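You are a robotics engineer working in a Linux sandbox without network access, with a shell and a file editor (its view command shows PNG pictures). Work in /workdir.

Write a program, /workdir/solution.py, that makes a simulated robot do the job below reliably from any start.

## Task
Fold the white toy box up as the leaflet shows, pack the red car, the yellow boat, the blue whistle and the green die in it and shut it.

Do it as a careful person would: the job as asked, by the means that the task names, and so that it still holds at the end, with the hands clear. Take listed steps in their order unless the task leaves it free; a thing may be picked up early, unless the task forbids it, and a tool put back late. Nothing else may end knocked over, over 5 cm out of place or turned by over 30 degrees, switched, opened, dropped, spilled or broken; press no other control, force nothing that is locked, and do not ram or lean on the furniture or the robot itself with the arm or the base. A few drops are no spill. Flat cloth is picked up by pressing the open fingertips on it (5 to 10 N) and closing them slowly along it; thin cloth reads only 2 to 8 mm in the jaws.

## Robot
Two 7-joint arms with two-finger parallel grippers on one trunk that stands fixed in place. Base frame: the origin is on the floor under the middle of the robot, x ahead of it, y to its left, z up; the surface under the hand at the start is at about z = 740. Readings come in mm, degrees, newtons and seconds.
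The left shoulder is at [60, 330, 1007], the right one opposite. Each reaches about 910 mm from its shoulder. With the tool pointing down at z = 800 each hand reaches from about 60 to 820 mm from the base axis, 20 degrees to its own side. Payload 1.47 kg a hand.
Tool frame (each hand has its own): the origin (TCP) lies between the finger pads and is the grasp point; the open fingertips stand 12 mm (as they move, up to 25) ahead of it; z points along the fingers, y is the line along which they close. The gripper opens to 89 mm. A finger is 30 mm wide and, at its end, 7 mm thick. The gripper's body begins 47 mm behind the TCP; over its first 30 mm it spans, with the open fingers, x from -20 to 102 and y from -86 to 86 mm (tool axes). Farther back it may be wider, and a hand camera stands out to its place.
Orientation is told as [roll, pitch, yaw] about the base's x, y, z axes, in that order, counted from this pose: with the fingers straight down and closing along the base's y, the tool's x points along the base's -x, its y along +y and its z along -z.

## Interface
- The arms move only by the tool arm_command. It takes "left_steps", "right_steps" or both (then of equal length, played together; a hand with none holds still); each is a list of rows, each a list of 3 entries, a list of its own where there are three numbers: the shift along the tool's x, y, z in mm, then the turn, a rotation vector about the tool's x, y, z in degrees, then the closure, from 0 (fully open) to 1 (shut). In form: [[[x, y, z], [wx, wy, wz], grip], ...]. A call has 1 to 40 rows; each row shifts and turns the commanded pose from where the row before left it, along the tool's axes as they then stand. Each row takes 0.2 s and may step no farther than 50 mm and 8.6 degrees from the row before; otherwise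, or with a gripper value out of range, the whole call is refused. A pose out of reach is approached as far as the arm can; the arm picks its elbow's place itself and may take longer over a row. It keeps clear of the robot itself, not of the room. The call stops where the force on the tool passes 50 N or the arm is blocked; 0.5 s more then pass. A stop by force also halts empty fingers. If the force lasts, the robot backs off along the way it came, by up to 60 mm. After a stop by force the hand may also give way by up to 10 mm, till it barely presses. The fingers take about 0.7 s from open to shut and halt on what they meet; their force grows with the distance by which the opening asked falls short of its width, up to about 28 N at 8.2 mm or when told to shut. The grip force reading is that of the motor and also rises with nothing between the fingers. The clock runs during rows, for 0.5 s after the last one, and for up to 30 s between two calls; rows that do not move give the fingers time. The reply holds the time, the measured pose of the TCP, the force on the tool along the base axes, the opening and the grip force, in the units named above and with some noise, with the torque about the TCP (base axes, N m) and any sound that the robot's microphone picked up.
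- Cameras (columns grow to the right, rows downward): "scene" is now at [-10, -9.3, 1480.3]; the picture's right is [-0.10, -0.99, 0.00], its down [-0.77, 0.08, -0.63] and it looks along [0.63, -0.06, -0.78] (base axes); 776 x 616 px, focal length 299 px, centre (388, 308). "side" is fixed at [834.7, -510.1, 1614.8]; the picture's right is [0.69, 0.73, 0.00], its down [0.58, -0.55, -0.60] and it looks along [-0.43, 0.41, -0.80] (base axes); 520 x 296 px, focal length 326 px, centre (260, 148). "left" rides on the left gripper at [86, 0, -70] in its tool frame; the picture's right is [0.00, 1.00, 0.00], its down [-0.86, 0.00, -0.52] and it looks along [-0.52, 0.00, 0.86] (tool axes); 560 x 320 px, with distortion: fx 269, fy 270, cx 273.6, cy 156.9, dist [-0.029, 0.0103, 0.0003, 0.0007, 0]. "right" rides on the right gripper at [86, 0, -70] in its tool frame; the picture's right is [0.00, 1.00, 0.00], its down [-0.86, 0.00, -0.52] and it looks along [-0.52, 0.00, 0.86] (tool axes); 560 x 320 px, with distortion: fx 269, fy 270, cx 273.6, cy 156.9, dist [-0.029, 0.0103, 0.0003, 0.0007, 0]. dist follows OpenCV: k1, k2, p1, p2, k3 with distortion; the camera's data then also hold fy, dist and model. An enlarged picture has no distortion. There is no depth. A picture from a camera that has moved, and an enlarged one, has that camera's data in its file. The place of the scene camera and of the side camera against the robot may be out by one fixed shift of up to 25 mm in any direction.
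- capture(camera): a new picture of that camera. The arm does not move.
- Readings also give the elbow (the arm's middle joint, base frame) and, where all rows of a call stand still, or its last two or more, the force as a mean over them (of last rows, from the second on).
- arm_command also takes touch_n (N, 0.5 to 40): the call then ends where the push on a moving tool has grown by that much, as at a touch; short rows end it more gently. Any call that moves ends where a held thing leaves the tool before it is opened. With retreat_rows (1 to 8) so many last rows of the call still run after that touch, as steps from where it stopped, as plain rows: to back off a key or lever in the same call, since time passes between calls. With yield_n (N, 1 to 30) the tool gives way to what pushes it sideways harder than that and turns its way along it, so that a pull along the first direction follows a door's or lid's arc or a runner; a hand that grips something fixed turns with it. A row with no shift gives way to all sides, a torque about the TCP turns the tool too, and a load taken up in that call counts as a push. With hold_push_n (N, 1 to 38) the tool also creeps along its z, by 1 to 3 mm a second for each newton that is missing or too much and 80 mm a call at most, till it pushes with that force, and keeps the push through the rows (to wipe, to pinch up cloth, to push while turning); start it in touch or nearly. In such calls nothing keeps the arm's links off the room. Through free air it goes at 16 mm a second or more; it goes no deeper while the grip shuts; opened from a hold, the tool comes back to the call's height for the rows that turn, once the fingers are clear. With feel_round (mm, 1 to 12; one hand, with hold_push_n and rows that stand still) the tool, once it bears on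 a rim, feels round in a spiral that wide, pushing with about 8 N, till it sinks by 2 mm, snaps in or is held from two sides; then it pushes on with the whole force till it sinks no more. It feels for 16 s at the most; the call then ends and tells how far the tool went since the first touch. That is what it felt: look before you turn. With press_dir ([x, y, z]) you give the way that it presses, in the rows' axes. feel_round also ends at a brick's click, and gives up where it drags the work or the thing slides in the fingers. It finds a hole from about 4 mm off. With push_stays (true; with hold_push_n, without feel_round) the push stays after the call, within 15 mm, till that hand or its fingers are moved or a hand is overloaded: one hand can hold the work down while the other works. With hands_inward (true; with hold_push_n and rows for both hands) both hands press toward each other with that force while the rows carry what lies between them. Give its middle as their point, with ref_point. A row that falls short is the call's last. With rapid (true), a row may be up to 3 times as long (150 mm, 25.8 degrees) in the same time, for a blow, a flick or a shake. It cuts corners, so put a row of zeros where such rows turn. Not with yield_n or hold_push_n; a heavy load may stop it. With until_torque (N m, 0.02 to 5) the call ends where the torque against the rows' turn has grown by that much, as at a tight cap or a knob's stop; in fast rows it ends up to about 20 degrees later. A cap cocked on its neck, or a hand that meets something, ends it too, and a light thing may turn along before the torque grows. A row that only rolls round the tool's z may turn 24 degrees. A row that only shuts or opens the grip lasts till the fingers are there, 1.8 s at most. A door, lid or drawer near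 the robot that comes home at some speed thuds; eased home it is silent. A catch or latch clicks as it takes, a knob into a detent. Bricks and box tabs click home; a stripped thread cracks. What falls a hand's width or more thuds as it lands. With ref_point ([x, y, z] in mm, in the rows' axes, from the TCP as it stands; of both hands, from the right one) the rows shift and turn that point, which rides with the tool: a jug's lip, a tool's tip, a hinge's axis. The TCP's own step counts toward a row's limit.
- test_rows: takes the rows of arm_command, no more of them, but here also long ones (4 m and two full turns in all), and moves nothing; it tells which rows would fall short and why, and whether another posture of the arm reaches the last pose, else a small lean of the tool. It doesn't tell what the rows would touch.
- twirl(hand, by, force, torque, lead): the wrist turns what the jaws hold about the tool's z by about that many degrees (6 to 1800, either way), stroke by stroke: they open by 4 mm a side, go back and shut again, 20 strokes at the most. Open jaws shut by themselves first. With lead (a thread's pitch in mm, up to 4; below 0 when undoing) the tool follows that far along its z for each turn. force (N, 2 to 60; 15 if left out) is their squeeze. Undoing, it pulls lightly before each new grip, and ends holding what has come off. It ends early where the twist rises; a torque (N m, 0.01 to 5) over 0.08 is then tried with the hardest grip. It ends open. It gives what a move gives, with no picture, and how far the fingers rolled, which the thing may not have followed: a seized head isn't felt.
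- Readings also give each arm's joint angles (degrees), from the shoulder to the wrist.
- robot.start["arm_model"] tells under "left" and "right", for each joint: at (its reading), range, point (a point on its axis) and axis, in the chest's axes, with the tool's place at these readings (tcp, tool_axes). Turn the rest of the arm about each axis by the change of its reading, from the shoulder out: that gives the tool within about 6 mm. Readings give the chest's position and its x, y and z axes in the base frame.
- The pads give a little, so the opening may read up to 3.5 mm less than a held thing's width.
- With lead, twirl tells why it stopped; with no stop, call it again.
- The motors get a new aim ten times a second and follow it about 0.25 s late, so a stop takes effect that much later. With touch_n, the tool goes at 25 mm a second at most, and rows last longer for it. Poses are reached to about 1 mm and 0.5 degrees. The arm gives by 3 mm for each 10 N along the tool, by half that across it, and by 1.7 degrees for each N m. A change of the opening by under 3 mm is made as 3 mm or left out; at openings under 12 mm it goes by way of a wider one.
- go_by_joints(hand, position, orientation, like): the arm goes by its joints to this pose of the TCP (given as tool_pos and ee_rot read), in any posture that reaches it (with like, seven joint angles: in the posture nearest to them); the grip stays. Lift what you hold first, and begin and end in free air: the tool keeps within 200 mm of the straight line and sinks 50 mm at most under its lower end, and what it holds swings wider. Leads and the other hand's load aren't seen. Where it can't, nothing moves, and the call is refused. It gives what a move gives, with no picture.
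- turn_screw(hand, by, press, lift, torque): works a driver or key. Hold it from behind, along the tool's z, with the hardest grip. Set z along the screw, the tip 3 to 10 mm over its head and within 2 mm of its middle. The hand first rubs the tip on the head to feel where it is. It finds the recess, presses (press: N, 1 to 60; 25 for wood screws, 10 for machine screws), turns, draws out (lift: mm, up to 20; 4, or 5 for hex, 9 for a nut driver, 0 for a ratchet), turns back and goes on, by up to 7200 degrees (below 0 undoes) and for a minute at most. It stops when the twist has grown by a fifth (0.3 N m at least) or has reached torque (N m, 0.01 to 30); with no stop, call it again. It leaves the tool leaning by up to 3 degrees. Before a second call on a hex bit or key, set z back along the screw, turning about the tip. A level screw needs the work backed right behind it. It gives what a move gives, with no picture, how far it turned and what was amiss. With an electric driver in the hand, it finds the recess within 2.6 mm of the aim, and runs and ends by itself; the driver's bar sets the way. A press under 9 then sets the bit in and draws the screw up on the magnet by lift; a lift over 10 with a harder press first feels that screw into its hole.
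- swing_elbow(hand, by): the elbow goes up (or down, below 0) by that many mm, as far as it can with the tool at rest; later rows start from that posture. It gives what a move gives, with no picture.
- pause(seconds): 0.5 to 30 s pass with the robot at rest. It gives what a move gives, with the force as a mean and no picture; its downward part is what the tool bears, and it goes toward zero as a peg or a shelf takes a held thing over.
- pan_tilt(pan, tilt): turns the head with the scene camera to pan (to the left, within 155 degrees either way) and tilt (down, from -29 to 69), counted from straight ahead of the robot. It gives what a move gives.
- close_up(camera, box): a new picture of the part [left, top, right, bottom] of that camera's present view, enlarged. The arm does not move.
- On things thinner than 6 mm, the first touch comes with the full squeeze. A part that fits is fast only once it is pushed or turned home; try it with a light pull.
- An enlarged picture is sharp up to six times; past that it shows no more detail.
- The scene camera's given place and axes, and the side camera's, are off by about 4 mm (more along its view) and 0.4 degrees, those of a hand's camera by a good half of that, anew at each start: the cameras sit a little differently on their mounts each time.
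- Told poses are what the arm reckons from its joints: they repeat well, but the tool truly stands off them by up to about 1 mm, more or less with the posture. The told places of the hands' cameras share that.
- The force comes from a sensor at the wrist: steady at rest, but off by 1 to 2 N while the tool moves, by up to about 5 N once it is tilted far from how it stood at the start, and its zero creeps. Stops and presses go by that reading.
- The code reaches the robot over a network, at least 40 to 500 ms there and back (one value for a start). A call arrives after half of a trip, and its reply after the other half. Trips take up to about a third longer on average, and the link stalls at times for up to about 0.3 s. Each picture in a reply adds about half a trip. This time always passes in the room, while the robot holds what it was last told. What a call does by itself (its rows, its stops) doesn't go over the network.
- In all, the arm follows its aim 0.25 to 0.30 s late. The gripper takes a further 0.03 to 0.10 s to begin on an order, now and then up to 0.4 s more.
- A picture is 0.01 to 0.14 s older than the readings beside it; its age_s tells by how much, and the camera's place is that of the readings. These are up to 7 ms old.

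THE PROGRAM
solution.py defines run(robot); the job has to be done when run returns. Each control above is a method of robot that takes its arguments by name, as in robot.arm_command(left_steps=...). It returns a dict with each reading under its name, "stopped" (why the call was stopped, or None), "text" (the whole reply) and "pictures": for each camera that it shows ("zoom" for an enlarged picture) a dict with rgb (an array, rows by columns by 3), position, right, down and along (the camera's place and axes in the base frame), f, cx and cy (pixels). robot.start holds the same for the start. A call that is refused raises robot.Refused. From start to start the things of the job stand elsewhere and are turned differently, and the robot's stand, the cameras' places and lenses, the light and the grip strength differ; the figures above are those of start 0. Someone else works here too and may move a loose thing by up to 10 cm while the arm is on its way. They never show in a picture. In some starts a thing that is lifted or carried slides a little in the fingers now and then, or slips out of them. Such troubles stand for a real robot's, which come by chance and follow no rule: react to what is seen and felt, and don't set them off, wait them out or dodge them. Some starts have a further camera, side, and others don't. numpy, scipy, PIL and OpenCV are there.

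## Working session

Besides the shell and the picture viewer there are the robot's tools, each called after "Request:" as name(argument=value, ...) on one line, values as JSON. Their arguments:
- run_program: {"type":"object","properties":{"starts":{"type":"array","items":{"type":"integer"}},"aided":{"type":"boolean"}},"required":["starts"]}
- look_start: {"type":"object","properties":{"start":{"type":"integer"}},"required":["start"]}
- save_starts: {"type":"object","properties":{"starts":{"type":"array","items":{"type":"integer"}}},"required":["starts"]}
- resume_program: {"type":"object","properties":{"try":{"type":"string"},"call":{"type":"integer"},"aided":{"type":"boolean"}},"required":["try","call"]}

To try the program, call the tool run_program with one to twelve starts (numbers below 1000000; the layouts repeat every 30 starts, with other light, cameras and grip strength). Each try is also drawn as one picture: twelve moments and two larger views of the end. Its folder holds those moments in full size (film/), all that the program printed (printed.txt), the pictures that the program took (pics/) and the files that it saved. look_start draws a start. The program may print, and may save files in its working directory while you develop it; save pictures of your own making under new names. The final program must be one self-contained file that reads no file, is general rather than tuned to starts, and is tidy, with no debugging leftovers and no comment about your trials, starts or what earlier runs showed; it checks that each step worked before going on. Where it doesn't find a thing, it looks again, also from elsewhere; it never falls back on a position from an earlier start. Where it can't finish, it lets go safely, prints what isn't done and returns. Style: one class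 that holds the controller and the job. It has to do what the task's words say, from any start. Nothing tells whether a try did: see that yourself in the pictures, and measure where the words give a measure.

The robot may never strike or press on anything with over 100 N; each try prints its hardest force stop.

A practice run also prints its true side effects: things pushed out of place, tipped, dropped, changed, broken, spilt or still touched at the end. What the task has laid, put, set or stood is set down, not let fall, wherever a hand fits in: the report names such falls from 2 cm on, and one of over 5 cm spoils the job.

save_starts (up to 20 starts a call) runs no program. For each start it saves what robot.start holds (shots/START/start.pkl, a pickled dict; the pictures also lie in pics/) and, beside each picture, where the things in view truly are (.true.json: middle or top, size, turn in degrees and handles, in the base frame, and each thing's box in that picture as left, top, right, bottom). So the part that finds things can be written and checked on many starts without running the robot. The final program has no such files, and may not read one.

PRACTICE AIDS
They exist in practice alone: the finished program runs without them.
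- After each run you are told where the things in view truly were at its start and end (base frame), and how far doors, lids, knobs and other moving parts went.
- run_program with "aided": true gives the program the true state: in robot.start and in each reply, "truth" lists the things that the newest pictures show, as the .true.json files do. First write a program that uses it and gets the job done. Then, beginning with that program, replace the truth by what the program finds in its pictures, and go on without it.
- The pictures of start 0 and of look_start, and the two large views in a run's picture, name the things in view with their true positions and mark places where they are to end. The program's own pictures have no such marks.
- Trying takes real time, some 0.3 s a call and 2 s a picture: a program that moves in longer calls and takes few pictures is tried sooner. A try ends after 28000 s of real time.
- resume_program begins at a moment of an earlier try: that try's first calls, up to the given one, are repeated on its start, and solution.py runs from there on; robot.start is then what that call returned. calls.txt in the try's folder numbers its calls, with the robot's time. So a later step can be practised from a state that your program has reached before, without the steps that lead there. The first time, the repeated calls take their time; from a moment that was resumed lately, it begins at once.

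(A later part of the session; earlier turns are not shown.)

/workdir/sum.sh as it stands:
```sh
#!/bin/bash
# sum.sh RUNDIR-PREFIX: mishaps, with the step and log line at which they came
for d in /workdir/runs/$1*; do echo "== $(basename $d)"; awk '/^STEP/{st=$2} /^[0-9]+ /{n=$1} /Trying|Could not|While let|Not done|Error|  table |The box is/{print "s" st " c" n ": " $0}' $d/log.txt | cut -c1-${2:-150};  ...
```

```bash
cd /workdir && cp dev/final_080.py solution.py && ./sum.sh 081 | head -30; cat /tmp/inj.txt; ls runs | tail -15
```

```text
== 081_start103
s0 c31: Could not find the blank and the toys: Can't get local object 'body.<locals>.carry'
s0 c71: Could not find the blank and the toys: Can't get local object 'body.<locals>.carry'
s0 c113: Could not find the blank and the toys: Can't get local object 'body.<locals>.carry'
s0 c113: Not done: find the blank and the toys; fold up the near side; fold up the far side; fold in the front ears; fold in the back ears; fold and l
== 081_start105
s0 c31: Could not find the blank and the toys: Can't get local object 'body.<locals>.carry'
s0 c71: Could not find the blank and the toys: Can't get local object 'body.<locals>.carry'
s0 c111: Could not find the blank and the toys: Can't get local object 'body.<locals>.carry'
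s0 c111: Not done: find the blank and the toys; fold up the near side; fold up the far side; fold in the front ears; fold in the back ears; fold and l
== 081_start107
s0 c31: Could not find the blank and the toys: Can't get local object 'body.<locals>.carry'
s0 c71: Could not find the blank and the toys: Can't get local object 'body.<locals>.carry'
s0 c111: Could not find the blank and the toys: Can't get local object 'body.<locals>.carry'
s0 c111: Not done: find the blank and the toys; fold up the near side; fold up the far side; fold in the front ears; fold in the back ears; fold and l
== 081_start50
s0 c31: Could not find the blank and the toys: Can't get local object 'body.<locals>.carry'
s0 c71: Could not find the blank and the toys: Can't get local object 'body.<locals>.carry'
s0 c111: Could not find the blank and the toys: Can't get local object 'body.<locals>.carry'
s0 c111: Not done: find the blank and the toys; fold up the near side; fold up the far side; fold in the front ears; fold in the back ears; fold and l
== 081_start52
s0 c31: Could not find the blank and the toys: Can't get local object 'body.<locals>.carry'
s0 c71: Could not find the blank and the toys: Can't get local object 'body.<locals>.carry'
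s0 c111: Could not find the blank and the toys: Can't get local object 'body.<locals>.carry'
s0 c111: Not done: find the blank and the toys; fold up the near side; fold up the far side; fold in the front ears; fold in the back ears; fold and l
== 081_start56
s0 c31: Could not find the blank and the toys: Can't get local object 'body.<locals>.carry'
s0 c71: Could not find the blank and the toys: Can't get local object 'body.<locals>.carry'
s0 c111: Could not find the blank and the toys: Can't get local object 'body.<locals>.carry'
s0 c111: Not done: find the blank and the toys; fold up the near side; fold up the far side; fold in the front ears; fold in the back ears; fold and l
def body(j):
    rng=np.random.default_rng(int(j.state['left_tool_pos'][0]*10+j.state['right_tool_pos'][2]*10)); done=[]
    plain=j.carry
    def carry(hand,goal,camera):
        key=np.array([(goal-j.centre)@j.across,(goal-j.centre)@j.along]).round()
        if j.clicks<2 or np.abs(key).max()>60 or any(np.abs(key-k).max()<4 for k in done): return plain(hand,goal,camera)
        done.append(key)
        way=list(j.low_way(hand,goal,camera))
        ab=np.array([[(p-j.centre)@j.across,(p-j.centre)@j.along] for p,_,_ in way])
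        d=np.hypot(np.maximum(abs(ab[:,0])-86,0),np.maximum(abs(ab[:,1]-80)-152,0))
        inside=(abs(ab[:,0])<60)&(abs(ab[:,1])<45)
        c=[i for i in range(2,len(way)-1) if d[i]<90 and not inside[i]] or [len(way)-3]
        k=int(rng.choice(c)); w=j.state[hand+'_gripper_width']+12
        print('LETGO at',ab[k-1],'z %.0f'%(way[k-1][0][2]-j.table))
        j.move(hand,*way[:k],*[(p+(20*UP if i>1 else 0),f,w) for i,(p,f,_) in enumerate(way[k:-1])],speed=150)
        raise RuntimeError('let go on purpose')
    j.carry=carry
    j.play()
    j.angles()
    for _ in range(4): j.wait(30)
    j.box_picture(j.box)
080_start27
080_start28
080_start29
081_start103
081_start105
081_start107
081_start50
081_start52
081_start56
081_start57
081_start58
081_start59
081_start94
081_start96
081_start99
```

```bash
cd /workdir && cat dev/aid.py mk2.sh mkfinal.sh sum.sh v.sh; wc dev/job.py solution.py; diff dev/job.py solution.py
```

```text
np.set_printoptions(precision=1, suppress=True, linewidth=220)
SHORT={'right side':'Rs','left side':'Ls','front wall':'fw','wall top':'top','inner wall':'in','back wall':'bw','lid':'lid','lid flap':'flap','left lid wing':'Lw','right lid wing':'Rw','left front ear':'Lfe','right front ear':'Rfe','left back ear':'Lbe','right back ear':'Rbe'}
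MINE={'floor':'tilt','front wall':'fw','wall top':'top','inner wall':'in','back wall':'bw','lid':'lid','flap':'flap','near side':'ns','far side':'fs','near front ear':'nfe','far front ear':'ffe','near back ear':'nbe','far back ear':'fbe','near wing':'nw','far wing':'fw_'}
KEEP=('table','mount','gains','toys','box','edge','clicks','aim','width','pressed')
import pickle,base64,zlib,os
class Aid(Job):
    """dev: the job with a log; the truth is only printed, never used"""
    def __init__(s,robot):
        s.T={}; s.n=0; s.shown={}; s.sup=0
        super().__init__(robot); s.note(robot.start)
    def note(s,r):
        for t in r.get('truth') or []: s.T[t['name'].replace('white toy box ','')]=t
    def call(s,control,**a):
        r=super().call(control,**a); s.n+=1; s.note(r)
        extra=[(k[:40],str(r[k])[:120]) for k in r if k not in ('stopped','text','truth','pictures','clock','chest position','chest axes','head pan, tilt') and not k.startswith(('left_','right_')) and 'joints allow' not in k and not k.startswith('stop')]
        hs=[h for h in HANDS if h+'_steps' in a or a.get('hand')==h]
        txt=''
        for h in hs:
            t=s.tip(h)
            if hasattr(s,'centre'): t=np.array([(t-s.centre)@v for v in (s.across,s.along,UP)])
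            txt+=' %s%s w%.1f e%.0f'%(h[0],t,s.state[h+'_gripper_width'],abs(s.state[h+'_elbow'][1]))
        ch={SHORT[k]:t['now'] for k,t in s.T.items() if 'now' in t and abs(t['now']-s.shown.get(k,0))>.9}
        for k,t in s.T.items():
            if 'now' in t and SHORT[k] in ch: s.shown[k]=t['now']
        b=s.T.get('white toy box'); bt=''
        if b and (b['centre'],b['yaw'],b['tilt'])!=s.shown.get('box'): s.shown['box']=(b['centre'],b['yaw'],b['tilt']); bt='box%s %.0f/%.0f'%(np.array(b['centre']).astype(int),b['yaw'],b['tilt'])
        if control not in('capture','close_up') or ch or bt:
            print('%d %.0fs%s%s L%s R%s'%(s.n,s.state['clock'],'' if control=='arm_command' else ' '+control,txt,s.force('left').round().astype(int),s.force('right').round().astype(int)),' '.join('%s=%.0f'%kv for kv in ch.items()),bt,(r.get('stopped') or '')[:70],extra or '')
        return r
    def angles(s):
        print('ANGLES',' '.join('%s=%.1f'%(SHORT[k],s.T[k]['now']) for k in SHORT if k in s.T))
    def support(s,picture,model):
        v=super().support(picture,model)
        if 1:
            b=s.T.get('white toy box'); err=''
            if b and model['floor']<5: err='err%s'%np.array([model['x']-b['centre'][0],model['y']-b['centre'][1],(model['yaw']-90-b['yaw']+180)%360-180])
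            print('  SEE %d %s %.2f'%(s.n,picture['camera'],v),np.array([model[k] for k in POSE]),err,' '.join('%s=%.0f'%(MINE[k],model[k]) for k in PANELS if abs(model[k])>2))
            im=picture['rgb'].copy(); e=s.edges(picture,model,1.5)
            for q,w in zip(e['pixel'],e['strength']): cv2.circle(im,tuple(((q-.5)*16).astype(int)),24,(0,200,0) if w>.5 else (255,0,0),-1,cv2.LINE_AA,4)
            cv2.imwrite('fit%03d.jpg'%s.n,im[:,:,::-1])
        return v
    def sighting(s,picture,name,near,radius):
        bl=s.toy_blobs(picture,name,near[:2]-radius,near[:2]+radius,1.0); t=s.T.get(name)
        if bl: print('  TOY %d %s %s misfit %s'%(s.n,picture['camera'],name,' '.join('%.2f'%b[0] for b in bl[:2])),bl[0][1][:2],'' if not t else 'err%s'%np.r_[bl[0][1][:2]-t['centre'][:2],(heading(bl[0][2])-t['yaw']+90)%180-90])
        else: print('  TOY none',name)
        return super().sighting(picture,name,near,radius)
    def save(s,i):
        d={k:v for k,v in s.__dict__.items() if k not in('robot','state','T','shown','n','span') and not k.startswith('rim')}
        d['overview']={k:(v*0 if k in('rgb','white') else v) for k,v in s.overview.items()}
        d['grid']=None; d['room']=s.room.clip(0,250).astype(np.uint8)
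        open('state%02d.txt'%i,'w').write(base64.b64encode(zlib.compress(pickle.dumps(d))).decode())
    def load(s,text):
        s.__dict__.update(pickle.loads(zlib.decompress(base64.b64decode(text)))); s.grid=s.ground((100,-700),(1100,700),4.0); s.room=s.room.astype(np.float32); s.seen=dict(s.box); s.leeway={h:max((lambda ys:ys[(ys>300)&(s.room[0]<1)].min(initial=700))(s.grid[0,:,1]*np.sign(SHOULDER[h][1]))-480,5.) for h in HANDS}
    def steps(s):
        def wrap(i,name,step):
            def go():
                print('STEP %d at call %d, %.0fs: %s'%(i,s.n,s.state['clock'],name),flush=True)
                try: step()
                except RuntimeError: raise
                except Exception:
                    import traceback; print('Error',traceback.format_exc()[-600:]); raise
                s.save(i+1)
                if i==0:
                    print('  table %.1f edge %.0f mount'%(s.table,s.edge),np.array([s.mount[k] for k in MOUNT]),'goal',s.work_place())
                    cv2.imwrite('room.png',s.room.clip(0,255).astype(np.uint8)[::-1,::-1])
            return name,go
        return [wrap(i,*st) for i,st in enumerate(super().steps()) if s.span[0]<=i<=s.span[1]]
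    def play(s,first=0,last=99):
        s.span=(first,last); s.run()


def staged(robot,body):
    """dev: log to a file so that the reply stays short"""
    import contextlib,traceback
    with open('log.txt','w') as f, contextlib.redirect_stdout(f):
        j=Aid(robot)
        try: body(j)
        except Exception:
            print(traceback.format_exc()[-700:])
            try: j.box_picture(j.box)
            except Exception: pass
        j.angles()
    print(''.join(open('log.txt').readlines()[-2:]))
def run(robot): staged(robot,body)
#!/bin/bash
cat /workdir/dev/job.py /workdir/dev/aid.py - > /workdir/solution.py
python3 -m py_compile /workdir/solution.py
#!/bin/bash
{ cat dev/job.py; printf '\n\ndef run(robot):\n    Job(robot).run()\n'; } > solution.py
python3 -c "import ast;ast.parse(open('/workdir/solution.py').read())" && wc -l solution.py
#!/bin/bash
# sum.sh RUNDIR-PREFIX: mishaps, with the step and log line at which they came
for d in /workdir/runs/$1*; do echo "== $(basename $d)"; awk '/^STEP/{st=$2} /^[0-9]+ /{n=$1} /Trying|Could not|While let|Not done|Error|  table |The box is/{print "s" st " c" n ": " $0}' $d/log.txt | cut -c1-${2:-150}; done
#!/bin/bash
# v.sh RUN from to [lines]
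/workdir/show.sh $1 $2 $3 220 | sed "s/\[('hardest.*//; s/fw=.*in=[0-9]* //; s/ns=.*//" | cut -c1-150 | head -${4:-45}
  1369   8862  73552 dev/job.py
  1373   8865  73591 solution.py
  2742  17727 147143 total
1369a1370,1373
> 
> 
> def run(robot):
>     Job(robot).run()
```

```bash
cd /workdir && sed -n 1,420p dev/job.py
```

```text
"""Fold the toy box, pack the four toys in it and shut it.

The blank is a tree of hinged panels, which is fitted to the camera pictures before and after every step.
One hand pins the card while the other raises a panel and holds it folded too far, so that it springs back to upright.
Lengths are in mm, angles in degrees, forces in newtons.
"""
import re

import cv2
import numpy as np
from scipy.spatial.transform import Rotation

UP = np.array([0.0, 0.0, 1.0])
DOWNWARD = np.diag([-1.0, 1.0, -1.0])
HANDS = ("left", "right")
OPEN = 89.0
FINGER = 15.0
PRY = 11.5
SHOULDER = {"left": np.array([60.0, 330.0, 1007.0]), "right": np.array([60.0, -330.0, 1007.0])}


# The blank, in mm from the middle of its floor: across it, and along it toward the lid.
# Each panel has its parent and its outline; the outline begins with the crease.
PANELS = {
    "floor": (None, [(-86, 72), (86, 72), (86, -72), (-86, -72)]),
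    "front wall": ("floor", [(-86.5, -72), (86.5, -72), (86.5, -124.1), (-86.5, -124.1)]),
    "wall top": ("front wall", [(-86, -124.1), (86, -124.1), (86, -128.9), (-86, -128.9)]),
    "inner wall": ("wall top", [(-84, -128.9), (84, -128.9), (81, -180.5), (-81, -180.5)]),
    "back wall": (None, [(-86, 72), (86, 72), (86, 124.1), (-86, 124.1)]),
    "lid": ("back wall", [(-83.3, 124.1), (83.3, 124.1), (83.3, 261.1), (-83.3, 261.1)]),
    "flap": ("lid", [(-78.5, 261.1), (78.5, 261.1), (66.5, 305.5), (-66.5, 305.5)]),
}
SIDES = {"near": -1, "far": 1}
PANELS.update({
    side + name: (parent.replace("*", side), [(sign * a, b) for a, b in outline])
    for side, sign in SIDES.items() for name, parent, outline in [
        (" side", "floor", [(86, -70.5), (86, 70.5), (138.3, 70.5), (138.3, -70.5)]),
        (" front ear", "* side", [(88, -69.7), (137, -69.7), (137, -110), (127, -130), (88, -130)]),
        (" back ear", "* side", [(88, 69.7), (137, 69.7), (137, 106.5), (127, 126.5), (88, 126.5)]),
        (" wing", "lid", [(82.5, 257), (82.5, 129), (100, 136), (114, 154), (127.5, 178), (127.5, 239)])]})
# Each toy's length, width and height, its hue from and to, and its place in the box.
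TOYS = {"red car": ((52, 28, 19), (-15, 14), (20, -34)), "yellow boat": ((55, 26, 20), (39, 68), (-32, 24)),
        "blue whistle": ((48, 24, 17), (175, 230), (32, 28)), "green die": ((20, 20, 20), (75, 135), (-42, -36))}
# Held by its wheels, the car can swing about an axle.
HELD_END_TO_END = ("red car",)
POSE = {"x": 30.0, "y": 30.0, "yaw": 10.0}
MOUNT = ("dx", "dy", "dz", "rx", "ry", "rz")


def unit(v):
    v = np.asarray(v, float)
    return v / np.linalg.norm(v)


def turn(axis, degrees):
    return Rotation.from_rotvec(unit(axis) * np.radians(degrees)).as_matrix()


def cos(degrees):
    return np.cos(np.radians(degrees))


def sin(degrees):
    return np.sin(np.radians(degrees))


def heading(v):
    return np.degrees(np.arctan2(v[1], v[0]))


def tool_frame(camera, toward=None, lean=0.0):
    """Fingers down, hand camera on the side `camera`, wrist leaning `toward`."""
    x = unit([camera[0], camera[1], 0.0])
    frame = np.column_stack([x, np.cross(-UP, x), -UP])
    return frame if not lean else turn(np.cross(UP, toward), lean) @ frame


def tip_reach(width):
    """How far the fingertips stand ahead of the TCP at this opening."""
    return np.sqrt(55.0 ** 2 - (width / 2 - 8.2) ** 2) - 30.8


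def project(picture, points):
    """Pixel of each base-frame point."""
    rays = np.asarray(points, float) - picture["position"]
    depth = np.maximum(rays @ picture["along"], 1.0)
    x, y = rays @ picture["right"] / depth, rays @ picture["down"] / depth
    if picture.get("dist") is not None:
        k1, k2, p1, p2, k3 = picture["dist"]
        r2 = np.minimum(x * x + y * y, 2.0)
        gain = 1 + r2 * (k1 + r2 * (k2 + r2 * k3))
        x, y = x * gain + 2 * p1 * x * y + p2 * (r2 + 2 * x * x), y * gain + p1 * (r2 + 2 * y * y) + 2 * p2 * x * y
    return np.stack([picture["f"] * x + picture["cx"], picture.get("fy", picture["f"]) * y + picture["cy"]], -1)


def sample(image, pixels):
    pixels = (pixels - 0.5).astype(np.float32)
    return cv2.remap(image, pixels[..., 0], pixels[..., 1], cv2.INTER_LINEAR)


def remounted(picture, model):
    """The picture with its camera shifted and turned by the model's mount errors."""
    errors = np.array([model.get(k, 0.0) for k in MOUNT])
    spin = Rotation.from_rotvec(errors[3:], degrees=True).as_matrix()
    return {**picture, "position": picture["position"] + errors[:3], **{k: spin @ picture[k] for k in ("right", "down", "along")}}


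def hinge(outline, degrees):
    """The motion that folds a panel up about its crease."""
    start, end, beyond = (np.r_[corner, 0.0] for corner in outline[:3])
    axis = (end - start) * np.sign(np.cross(end - start, beyond - start)[2])
    motion = np.eye(4)
    motion[:3, :3] = cv2.Rodrigues(unit(axis) * np.radians(degrees))[0]
    motion[:3, 3] = start - motion[:3, :3] @ start
    return motion


def family(name):
    """A panel and all that hang on it."""
    return [name] + [panel for child, (parent, _) in PANELS.items() if parent == name for panel in family(child)]


def rim(outline):
    """Points round a panel, with the outward direction at each."""
    corners = np.array(outline, float)
    points, normals = [], []
    for start, end in zip(corners, np.roll(corners, -1, 0)):
        count = int(np.linalg.norm(end - start) / 6)
        normal = unit([end[1] - start[1], start[0] - end[0]])
        points += [start + (end - start) * (i + 1) / (count + 1) for i in range(count)]
        normals += [normal * np.sign(normal @ (start - corners.mean(0)))] * count
    return np.array(points), np.array(normals)


def intrusion(things, tip, frame, fingers):
    """How deep any of these points reaches into the fingers' room (back, front, side, end), the gripper's body or its camera."""
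    x, y, z = ((things - tip) @ frame).T
    return max(np.minimum.reduce([x - back, front - x, side - abs(y), end - z]).max(initial=0)
               for back, front, side, end in [fingers, (-42, 42, 92, -50), (0, 110, 50, -58)])


class Job:
    """Folds, packs and shuts the box. A step that goes wrong raises RuntimeError, and is looked at and tried again."""

    def __init__(self, robot):
        self.robot = robot
        self.state = dict(robot.start)
        self.table = 740.0
        self.edge = 0.0
        self.pressed = {}
        self.mount = {}
        self.gains = {}
        self.toys = {}
        self.grips = []
        self.clicks = 0
        self.leeway = dict.fromkeys(HANDS, 5.0)
        self.box = {"x": 500.0, "y": 0.0, "yaw": 90.0, **dict.fromkeys(PANELS, 0.0)}
        self.seen = dict(self.box)
        self.grid = self.ground((100, -700), (1100, 700), 4.0)
        self.room = np.ones(self.grid.shape[:2])
        rims = [rim(outline) for _, outline in PANELS.values()]
        self.rim_point, self.rim_normal = (np.vstack(part) for part in zip(*rims))
        self.rim_panel = np.concatenate([[i] * len(points) for i, (points, _) in enumerate(rims)])
        self.aim = {h: self.pose(h) for h in HANDS}
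        self.width = {h: float(np.clip(self.state[h + "_gripper_width"], 0, OPEN)) for h in HANDS}

    # ------------------------------------------------------------ motion
    def call(self, control, **arguments):
        try:
            reply = getattr(self.robot, control)(**arguments)
        except self.robot.Refused as refusal:
            raise RuntimeError("%s was refused: %s" % (control, refusal))
        self.state.update(reply)
        self.clicks += str(reply.get("heard")).count("click")
        if reply.get("stopped"):
            self.aim = {hand: self.pose(hand) for hand in HANDS}
            self.pressed = dict.fromkeys(self.pressed, np.zeros(3))
        return reply

    def pose(self, hand):
        angles = Rotation.from_euler("xyz", self.state[hand + "_ee_rot"], degrees=True)
        return np.array(self.state[hand + "_tool_pos"], float), angles.as_matrix() @ DOWNWARD

    def force(self, hand):
        return np.array(self.state[hand + "_force"], float)

    def tip(self, hand):
        place, frame = self.pose(hand)
        return place + frame[:, 2] * tip_reach(self.state[hand + "_gripper_width"])

    def split(self, hand, frame):
        """A tool frame as (lean vector, heading of the camera), clear of the wrist's dead angle."""
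        axis = np.cross(-UP, frame[:, 2])
        size = np.linalg.norm(axis)
        lean = axis / max(size, 1e-9) * np.arctan2(size, -frame[2, 2])
        azimuth = heading(Rotation.from_rotvec(-lean).apply(frame[:, 0]))
        dead = 160.0 if hand == "left" else 200.0
        return np.r_[lean, (azimuth - dead) % 360 + dead - 360]

    def between(self, hand, first, last, share):
        """A frame on the way from one to another."""
        mix = self.split(hand, first) * (1 - share) + self.split(hand, last) * share
        return Rotation.from_rotvec(mix[:3]).as_matrix() @ tool_frame([cos(mix[3]), sin(mix[3])])

    def rows(self, hand, way, speed):
        """Rows through waypoints (fingertip place, frame, opening), the waypoint of each row, and the last pose."""
        (place, frame), width = self.aim[hand], self.width[hand]
        rows, legs = [], []
        for leg, (goal, goal_frame, goal_width) in enumerate(way):
            start, start_frame, start_width = place + frame[:, 2] * tip_reach(width), frame, width
            change = self.split(hand, goal_frame) - self.split(hand, frame)
            swing = np.degrees(np.linalg.norm(change[:3])) + abs(change[3])
            count = int(np.ceil(max(np.linalg.norm(goal - start) / (0.2 * speed), abs(goal_width - width) / (0.2 * speed),
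                                    swing / min(8.0, 0.2 * speed), 1.0)))
            for share in np.arange(1, count + 1) / count:
                new_frame = self.between(hand, start_frame, goal_frame, share)
                width = start_width + (goal_width - start_width) * share
                new_place = start + (goal - start) * share - new_frame[:, 2] * tip_reach(width)
                rows.append([(frame.T @ (new_place - place)).tolist(),
                             Rotation.from_matrix(frame.T @ new_frame).as_rotvec(degrees=True).tolist(),
                             float(np.clip(1 - width / OPEN, 0, 1))])
                legs.append(leg)
                place, frame = new_place, new_frame
        return rows, legs, (place, frame)

    def move(self, hand, *way, speed=200.0, loose=8.0, **options):
        """Go through waypoints, also when something slides out of the fingers on the way.

        Returns whether a touch ended the move; any other stop, or a miss by over `loose` mm, is trouble."""
        for _ in range(5):
            rows, legs, end = self.rows(hand, way, speed)
            for first in range(0, len(rows), 40):
                stop = self.call("arm_command", **{hand + "_steps": rows[first:first + 40]}, **options)["stopped"]
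                if stop:
                    break
            row = re.search(r"row (\d+)", stop or "")
            done = min(first + int(row[1]), len(rows)) - 1 if row else len(rows) - 1
            self.width[hand] = OPEN * (1 - rows[done][2])
            if not stop or "left the tool" not in stop:
                break
            way = way[legs[done]:]
        miss = np.linalg.norm(self.pose(hand)[0] - end[0])
        if not stop and miss <= loose:
            self.aim[hand] = end
            return False
        self.settle(hand)
        if stop and "touch_n" in options:
            return True
        raise RuntimeError("the %s hand did not get there: %s" % (hand, stop or "%.0f mm short" % miss))

    def aimed(self, hand):
        place, frame = self.aim[hand]
        return place + frame[:, 2] * tip_reach(self.width[hand]), frame, self.width[hand]

    def shift(self, hand, by, **options):
        tip, frame, width = self.aimed(hand)
        return self.move(hand, (tip + by, frame, width), **options)

    def settle(self, hand):
        """Take the measured pose of an unloaded hand as its aim."""
        self.aim[hand] = self.pose(hand)

    def jaws(self, hand, width):
        self.width[hand] = width
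        self.call("arm_command", **{hand + "_steps": [[[0, 0, 0], [0, 0, 0], 1 - width / OPEN]]})
        return self.state[hand + "_gripper_width"]

    def push(self, hand, direction, newtons, steps, **options):
        """Force-controlled push along `direction` while the tool makes these steps."""
        frame = self.aim[hand][1]
        grip = 1 - self.width[hand] / OPEN
        rows = [[(frame.T @ step).tolist(), [0, 0, 0], grip] for step in steps]
        reply = self.call("arm_command", **{hand + "_steps": rows}, hold_push_n=newtons,
                          press_dir=(frame.T @ direction).tolist(), **options)
        self.aim[hand] = (self.pose(hand)[0], frame)
        return reply

    def rise(self, hand):
        """Go up clear of the box. Returns the height that is clear of it."""
        tip, frame, width = self.aimed(hand)
        top = np.r_[tip[:2], self.box_top() + 85]
        if tip[2] < top[2] - 5:
            self.move(hand, (top, self.within_reach(hand, top, frame), width), loose=100)
        return top[2]

    def fly(self, hand, tip, frame):
        """Go through free air by the joints, which leaves the elbow up and not swung out."""
        place = tip - frame[:, 2] * tip_reach(self.width[hand])
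        side, arm = np.sign(SHOULDER[hand][1]), heading(place - 250 * frame[:, 2] - SHOULDER[hand])
        try:
            reply = self.call("go_by_joints", hand=hand, position=place.tolist(),
                              orientation=Rotation.from_matrix(frame @ DOWNWARD).as_euler("xyz", degrees=True).tolist(),
                              like=[-side * arm, 0.0, 0.0, 100.0, 0.0, 75.0, side * (self.split(hand, frame)[3] - arm)])
        except RuntimeError:
            return self.move(hand, (tip, frame, self.width[hand]), loose=20)
        self.settle(hand)
        if reply["stopped"]:
            raise RuntimeError("the %s hand did not get there: %s" % (hand, reply["stopped"]))

    def travel(self, hand, goal, frame, width):
        """Up, across the box and down to a fingertip place, slowing as it comes near."""
        over = np.r_[goal[:2], max(self.rise(hand), goal[2])]
        self.fly(hand, over, self.within_reach(hand, over, frame))
        way = [(goal + height * UP, frame, width) for height in (50, 14, 4, 0) if goal[2] + height <= over[2]]
        self.move(hand, (*self.aimed(hand)[:2], width), *way)

    def within_reach(self, hand, tip, frame):
        """The frame, leant as far as needed to reach the tip with the arm clear of a wall at the table's end."""
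        side = np.sign(SHOULDER[hand][1])
        for _ in range(22):
            wrist = tip - 271 * frame[:, 2] - SHOULDER[hand]
            if np.linalg.norm(wrist) > 700:
                frame = turn(np.cross(UP, SHOULDER[hand] - tip), 2) @ frame
            elif side * wrist[1] > self.leeway[hand]:
                frame = turn([side, 0, 0], 2) @ frame
        return frame

    def nearest_hand(self, place):
        return min(HANDS, key=lambda hand: np.linalg.norm(place[:2] - SHOULDER[hand][:2]))

    def elbow_out(self, hand):
        """How far the elbow stands outside the upright plane through shoulder and wrist."""
        place, frame = self.pose(hand)
        normal = unit(np.cross(UP, place - 250 * frame[:, 2] - SHOULDER[hand]))
        return (np.array(self.state[hand + "_elbow"]) - SHOULDER[hand]) @ normal * (1 if hand == "left" else -1)

    def tuck_elbow(self, hand):
        if self.elbow_out(hand) > 20:
            self.call("swing_elbow", hand=hand, by=150)

    def withdraw(self, hand):
        """Stop pressing, rise and park the arm out of the scene camera's way."""
        if hand in self.pressed:
            self.let_up(hand)
        park = np.array([400.0, SHOULDER[hand][1] * 0.95, self.table + 280])
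        if np.linalg.norm(self.tip(hand) - park) > 20:
            self.rise(hand)
            self.fly(hand, park, tool_frame([1, 0]))

    def wait(self, seconds):
        self.call("pause", seconds=seconds)

    # ------------------------------------------------------------ seeing the box
    def panel_frames(self, model):
        """Each panel's motion from the flat drawing to the base frame."""
        along = np.array([cos(model["yaw"]), sin(model["yaw"]), 0.0])
        base = np.eye(4)
        base[:3] = np.column_stack([np.cross(along, UP) * np.sign(along[1]), along, UP, [model["x"], model["y"], self.table + 0.8]])
        frames = {None: base}
        for name, (parent, outline) in PANELS.items():
            frames[name] = frames[parent] @ hinge(outline, model[name])
        return np.array([frames[name] for name in PANELS])

    def behind_arms(self, picture, points):
        """Which points the arms hide from this camera."""
        eye = picture["position"]
        rays = points - eye
        lengths = np.linalg.norm(rays, axis=-1)
        hidden = np.zeros(points.shape[:-1], bool)
        for hand in HANDS:
            place, frame = self.pose(hand)
            elbow, wrist = np.array(self.state[hand + "_elbow"]), place - 250 * frame[:, 2]
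            jaw = frame[:, 1] * self.state[hand + "_gripper_width"] / 2
            links = [(place + side * jaw + 8 * frame[:, 2], place + side * jaw - 45 * frame[:, 2], 22) for side in (-1, 1)]
            if picture["camera"] != hand:
                links += [(place - 70 * frame[:, 2], wrist, 60), (wrist, elbow, 75), (elbow, SHOULDER[hand], 80),
                          (place + frame @ [86, 0, -70], place + frame @ [50, 0, -110], 30)]
            for start, end, radius in links:
                for ball in np.linspace(start, end, int(np.linalg.norm(end - start) / radius * 2) + 2) - eye:
                    depth = rays @ ball / lengths
                    hidden |= (ball @ ball - depth ** 2 < radius ** 2) & (depth > 0) & (depth < lengths)
        return hidden

    def panel_hits(self, frames, eye, points):
        """For each panel and point, how far beyond the point the ray from the eye meets the panel."""
        hits = []
        for frame, (_, outline) in zip(frames, PANELS.values()):
            start, rays = (eye - frame[:3, 3]) @ frame[:3, :3], (points - eye) @ frame[:3, :3]
            share = -start[2] / np.where(abs(rays[:, 2]) < 1e-6, 1e-6, rays[:, 2])
            corners = np.array(outline, float)
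            edges, spots = np.roll(corners, -1, 0) - corners, (start + share[:, None] * rays)[:, None, :2] - corners
            turns = edges[:, 0] * spots[..., 1] - edges[:, 1] * spots[..., 0]
            inside = (turns > 0).all(1) | (turns < 0).all(1)
            hits.append(np.where(inside, (share - 1) * np.linalg.norm(rays, axis=1), np.inf))
        return np.array(hits)

    def edges(self, picture, model, span):
        """Where the model's visible edges should be, and how the picture darkens across them within `span` mm."""
        view, frames = remounted(picture, model), self.panel_frames(model)
        eye, own = view["position"], frames[self.rim_panel]
        facing = np.einsum("ij,ij->i", eye - own[:, :3, 3], own[:, :3, 2])
        flat = np.column_stack([self.rim_point, 0.8 * np.sign(facing), np.ones(len(own))])
        points = np.einsum("ijk,ik->ij", own[:, :3], flat)
        outward = np.einsum("ijk,ik->ij", own[:, :3, :2], self.rim_normal)
        others = np.arange(len(PANELS))[:, None] != self.rim_panel
        covered = ((self.panel_hits(frames, eye, points - 2 * outward) < 0) & others).any(0)
        continued = ((self.panel_hits(frames, eye, points + 3 * outward) < 12) & others).any(0)
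        pixels = project(view, points)
        normals = (project(view, points + np.cross(outward, own[:, :3, 2])) - pixels) @ [[0, -1], [1, 0]]
        normals *= np.sign(np.einsum("ij,ij->i", normals, project(view, points + outward) - pixels))[:, None]
        normals /= np.maximum(np.linalg.norm(normals, axis=1, keepdims=True), 1e-9)
        inside = ((pixels > 6) & (pixels < np.array(picture["rgb"].shape[1::-1]) - 6)).all(1)
        seen = inside & ~covered & ~continued & ~self.behind_arms(view, points)
        if seen.sum() < 25:
            raise RuntimeError("the box is hidden")
        distance = np.linalg.norm(points[seen] - eye, axis=1).mean()
        scale = view["f"] / distance
        offsets = np.arange(-int(2 * span * scale) - 4, int(2 * span * scale) + 5) / 2
        profile = sample(picture["white"], pixels[seen, None] + offsets[:, None] * normals[seen, None])
        steps = (profile[:, :-6] - profile[:, 6:]) / (np.maximum(profile[:, :-6], profile[:, 6:]).clip(0) + 40)
        steps = np.where(points[seen, 2:] > self.table + 12, np.maximum(steps, -0.8 * steps), steps)
        best = np.argmax(steps * (1 - 0.5 * (offsets[3:-3] / offsets[-3]) ** 2), axis=1)
        peak = np.maximum(steps - 0.5 * steps[np.arange(len(best)), best, None], 0) * (abs(np.arange(steps.shape[1]) - best[:, None]) < 5)
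        return {"panel": self.rim_panel[seen], "flat": flat[seen], "pixel": pixels[seen], "normal": normals[seen], "scale": scale,
                "offset": peak @ offsets[3:-3] / (peak.sum(1) + 1e-9), "strength": np.clip(steps.max(1) / 0.3 - 0.2, 0, 1),
                "evidence": (np.minimum(steps.max(1), 0.6) - 0.12) @ np.clip(5 * abs(facing[seen]) / distance, 0.4, 1)}

    def fit(self, picture, model, free, spans=(10, 7, 4, 3, 2, 2)):
        """Adjust the `free` values of the model (name: how far it may be off) to the edges in the picture."""
        names, spread = list(free), np.array(list(free.values()))
```

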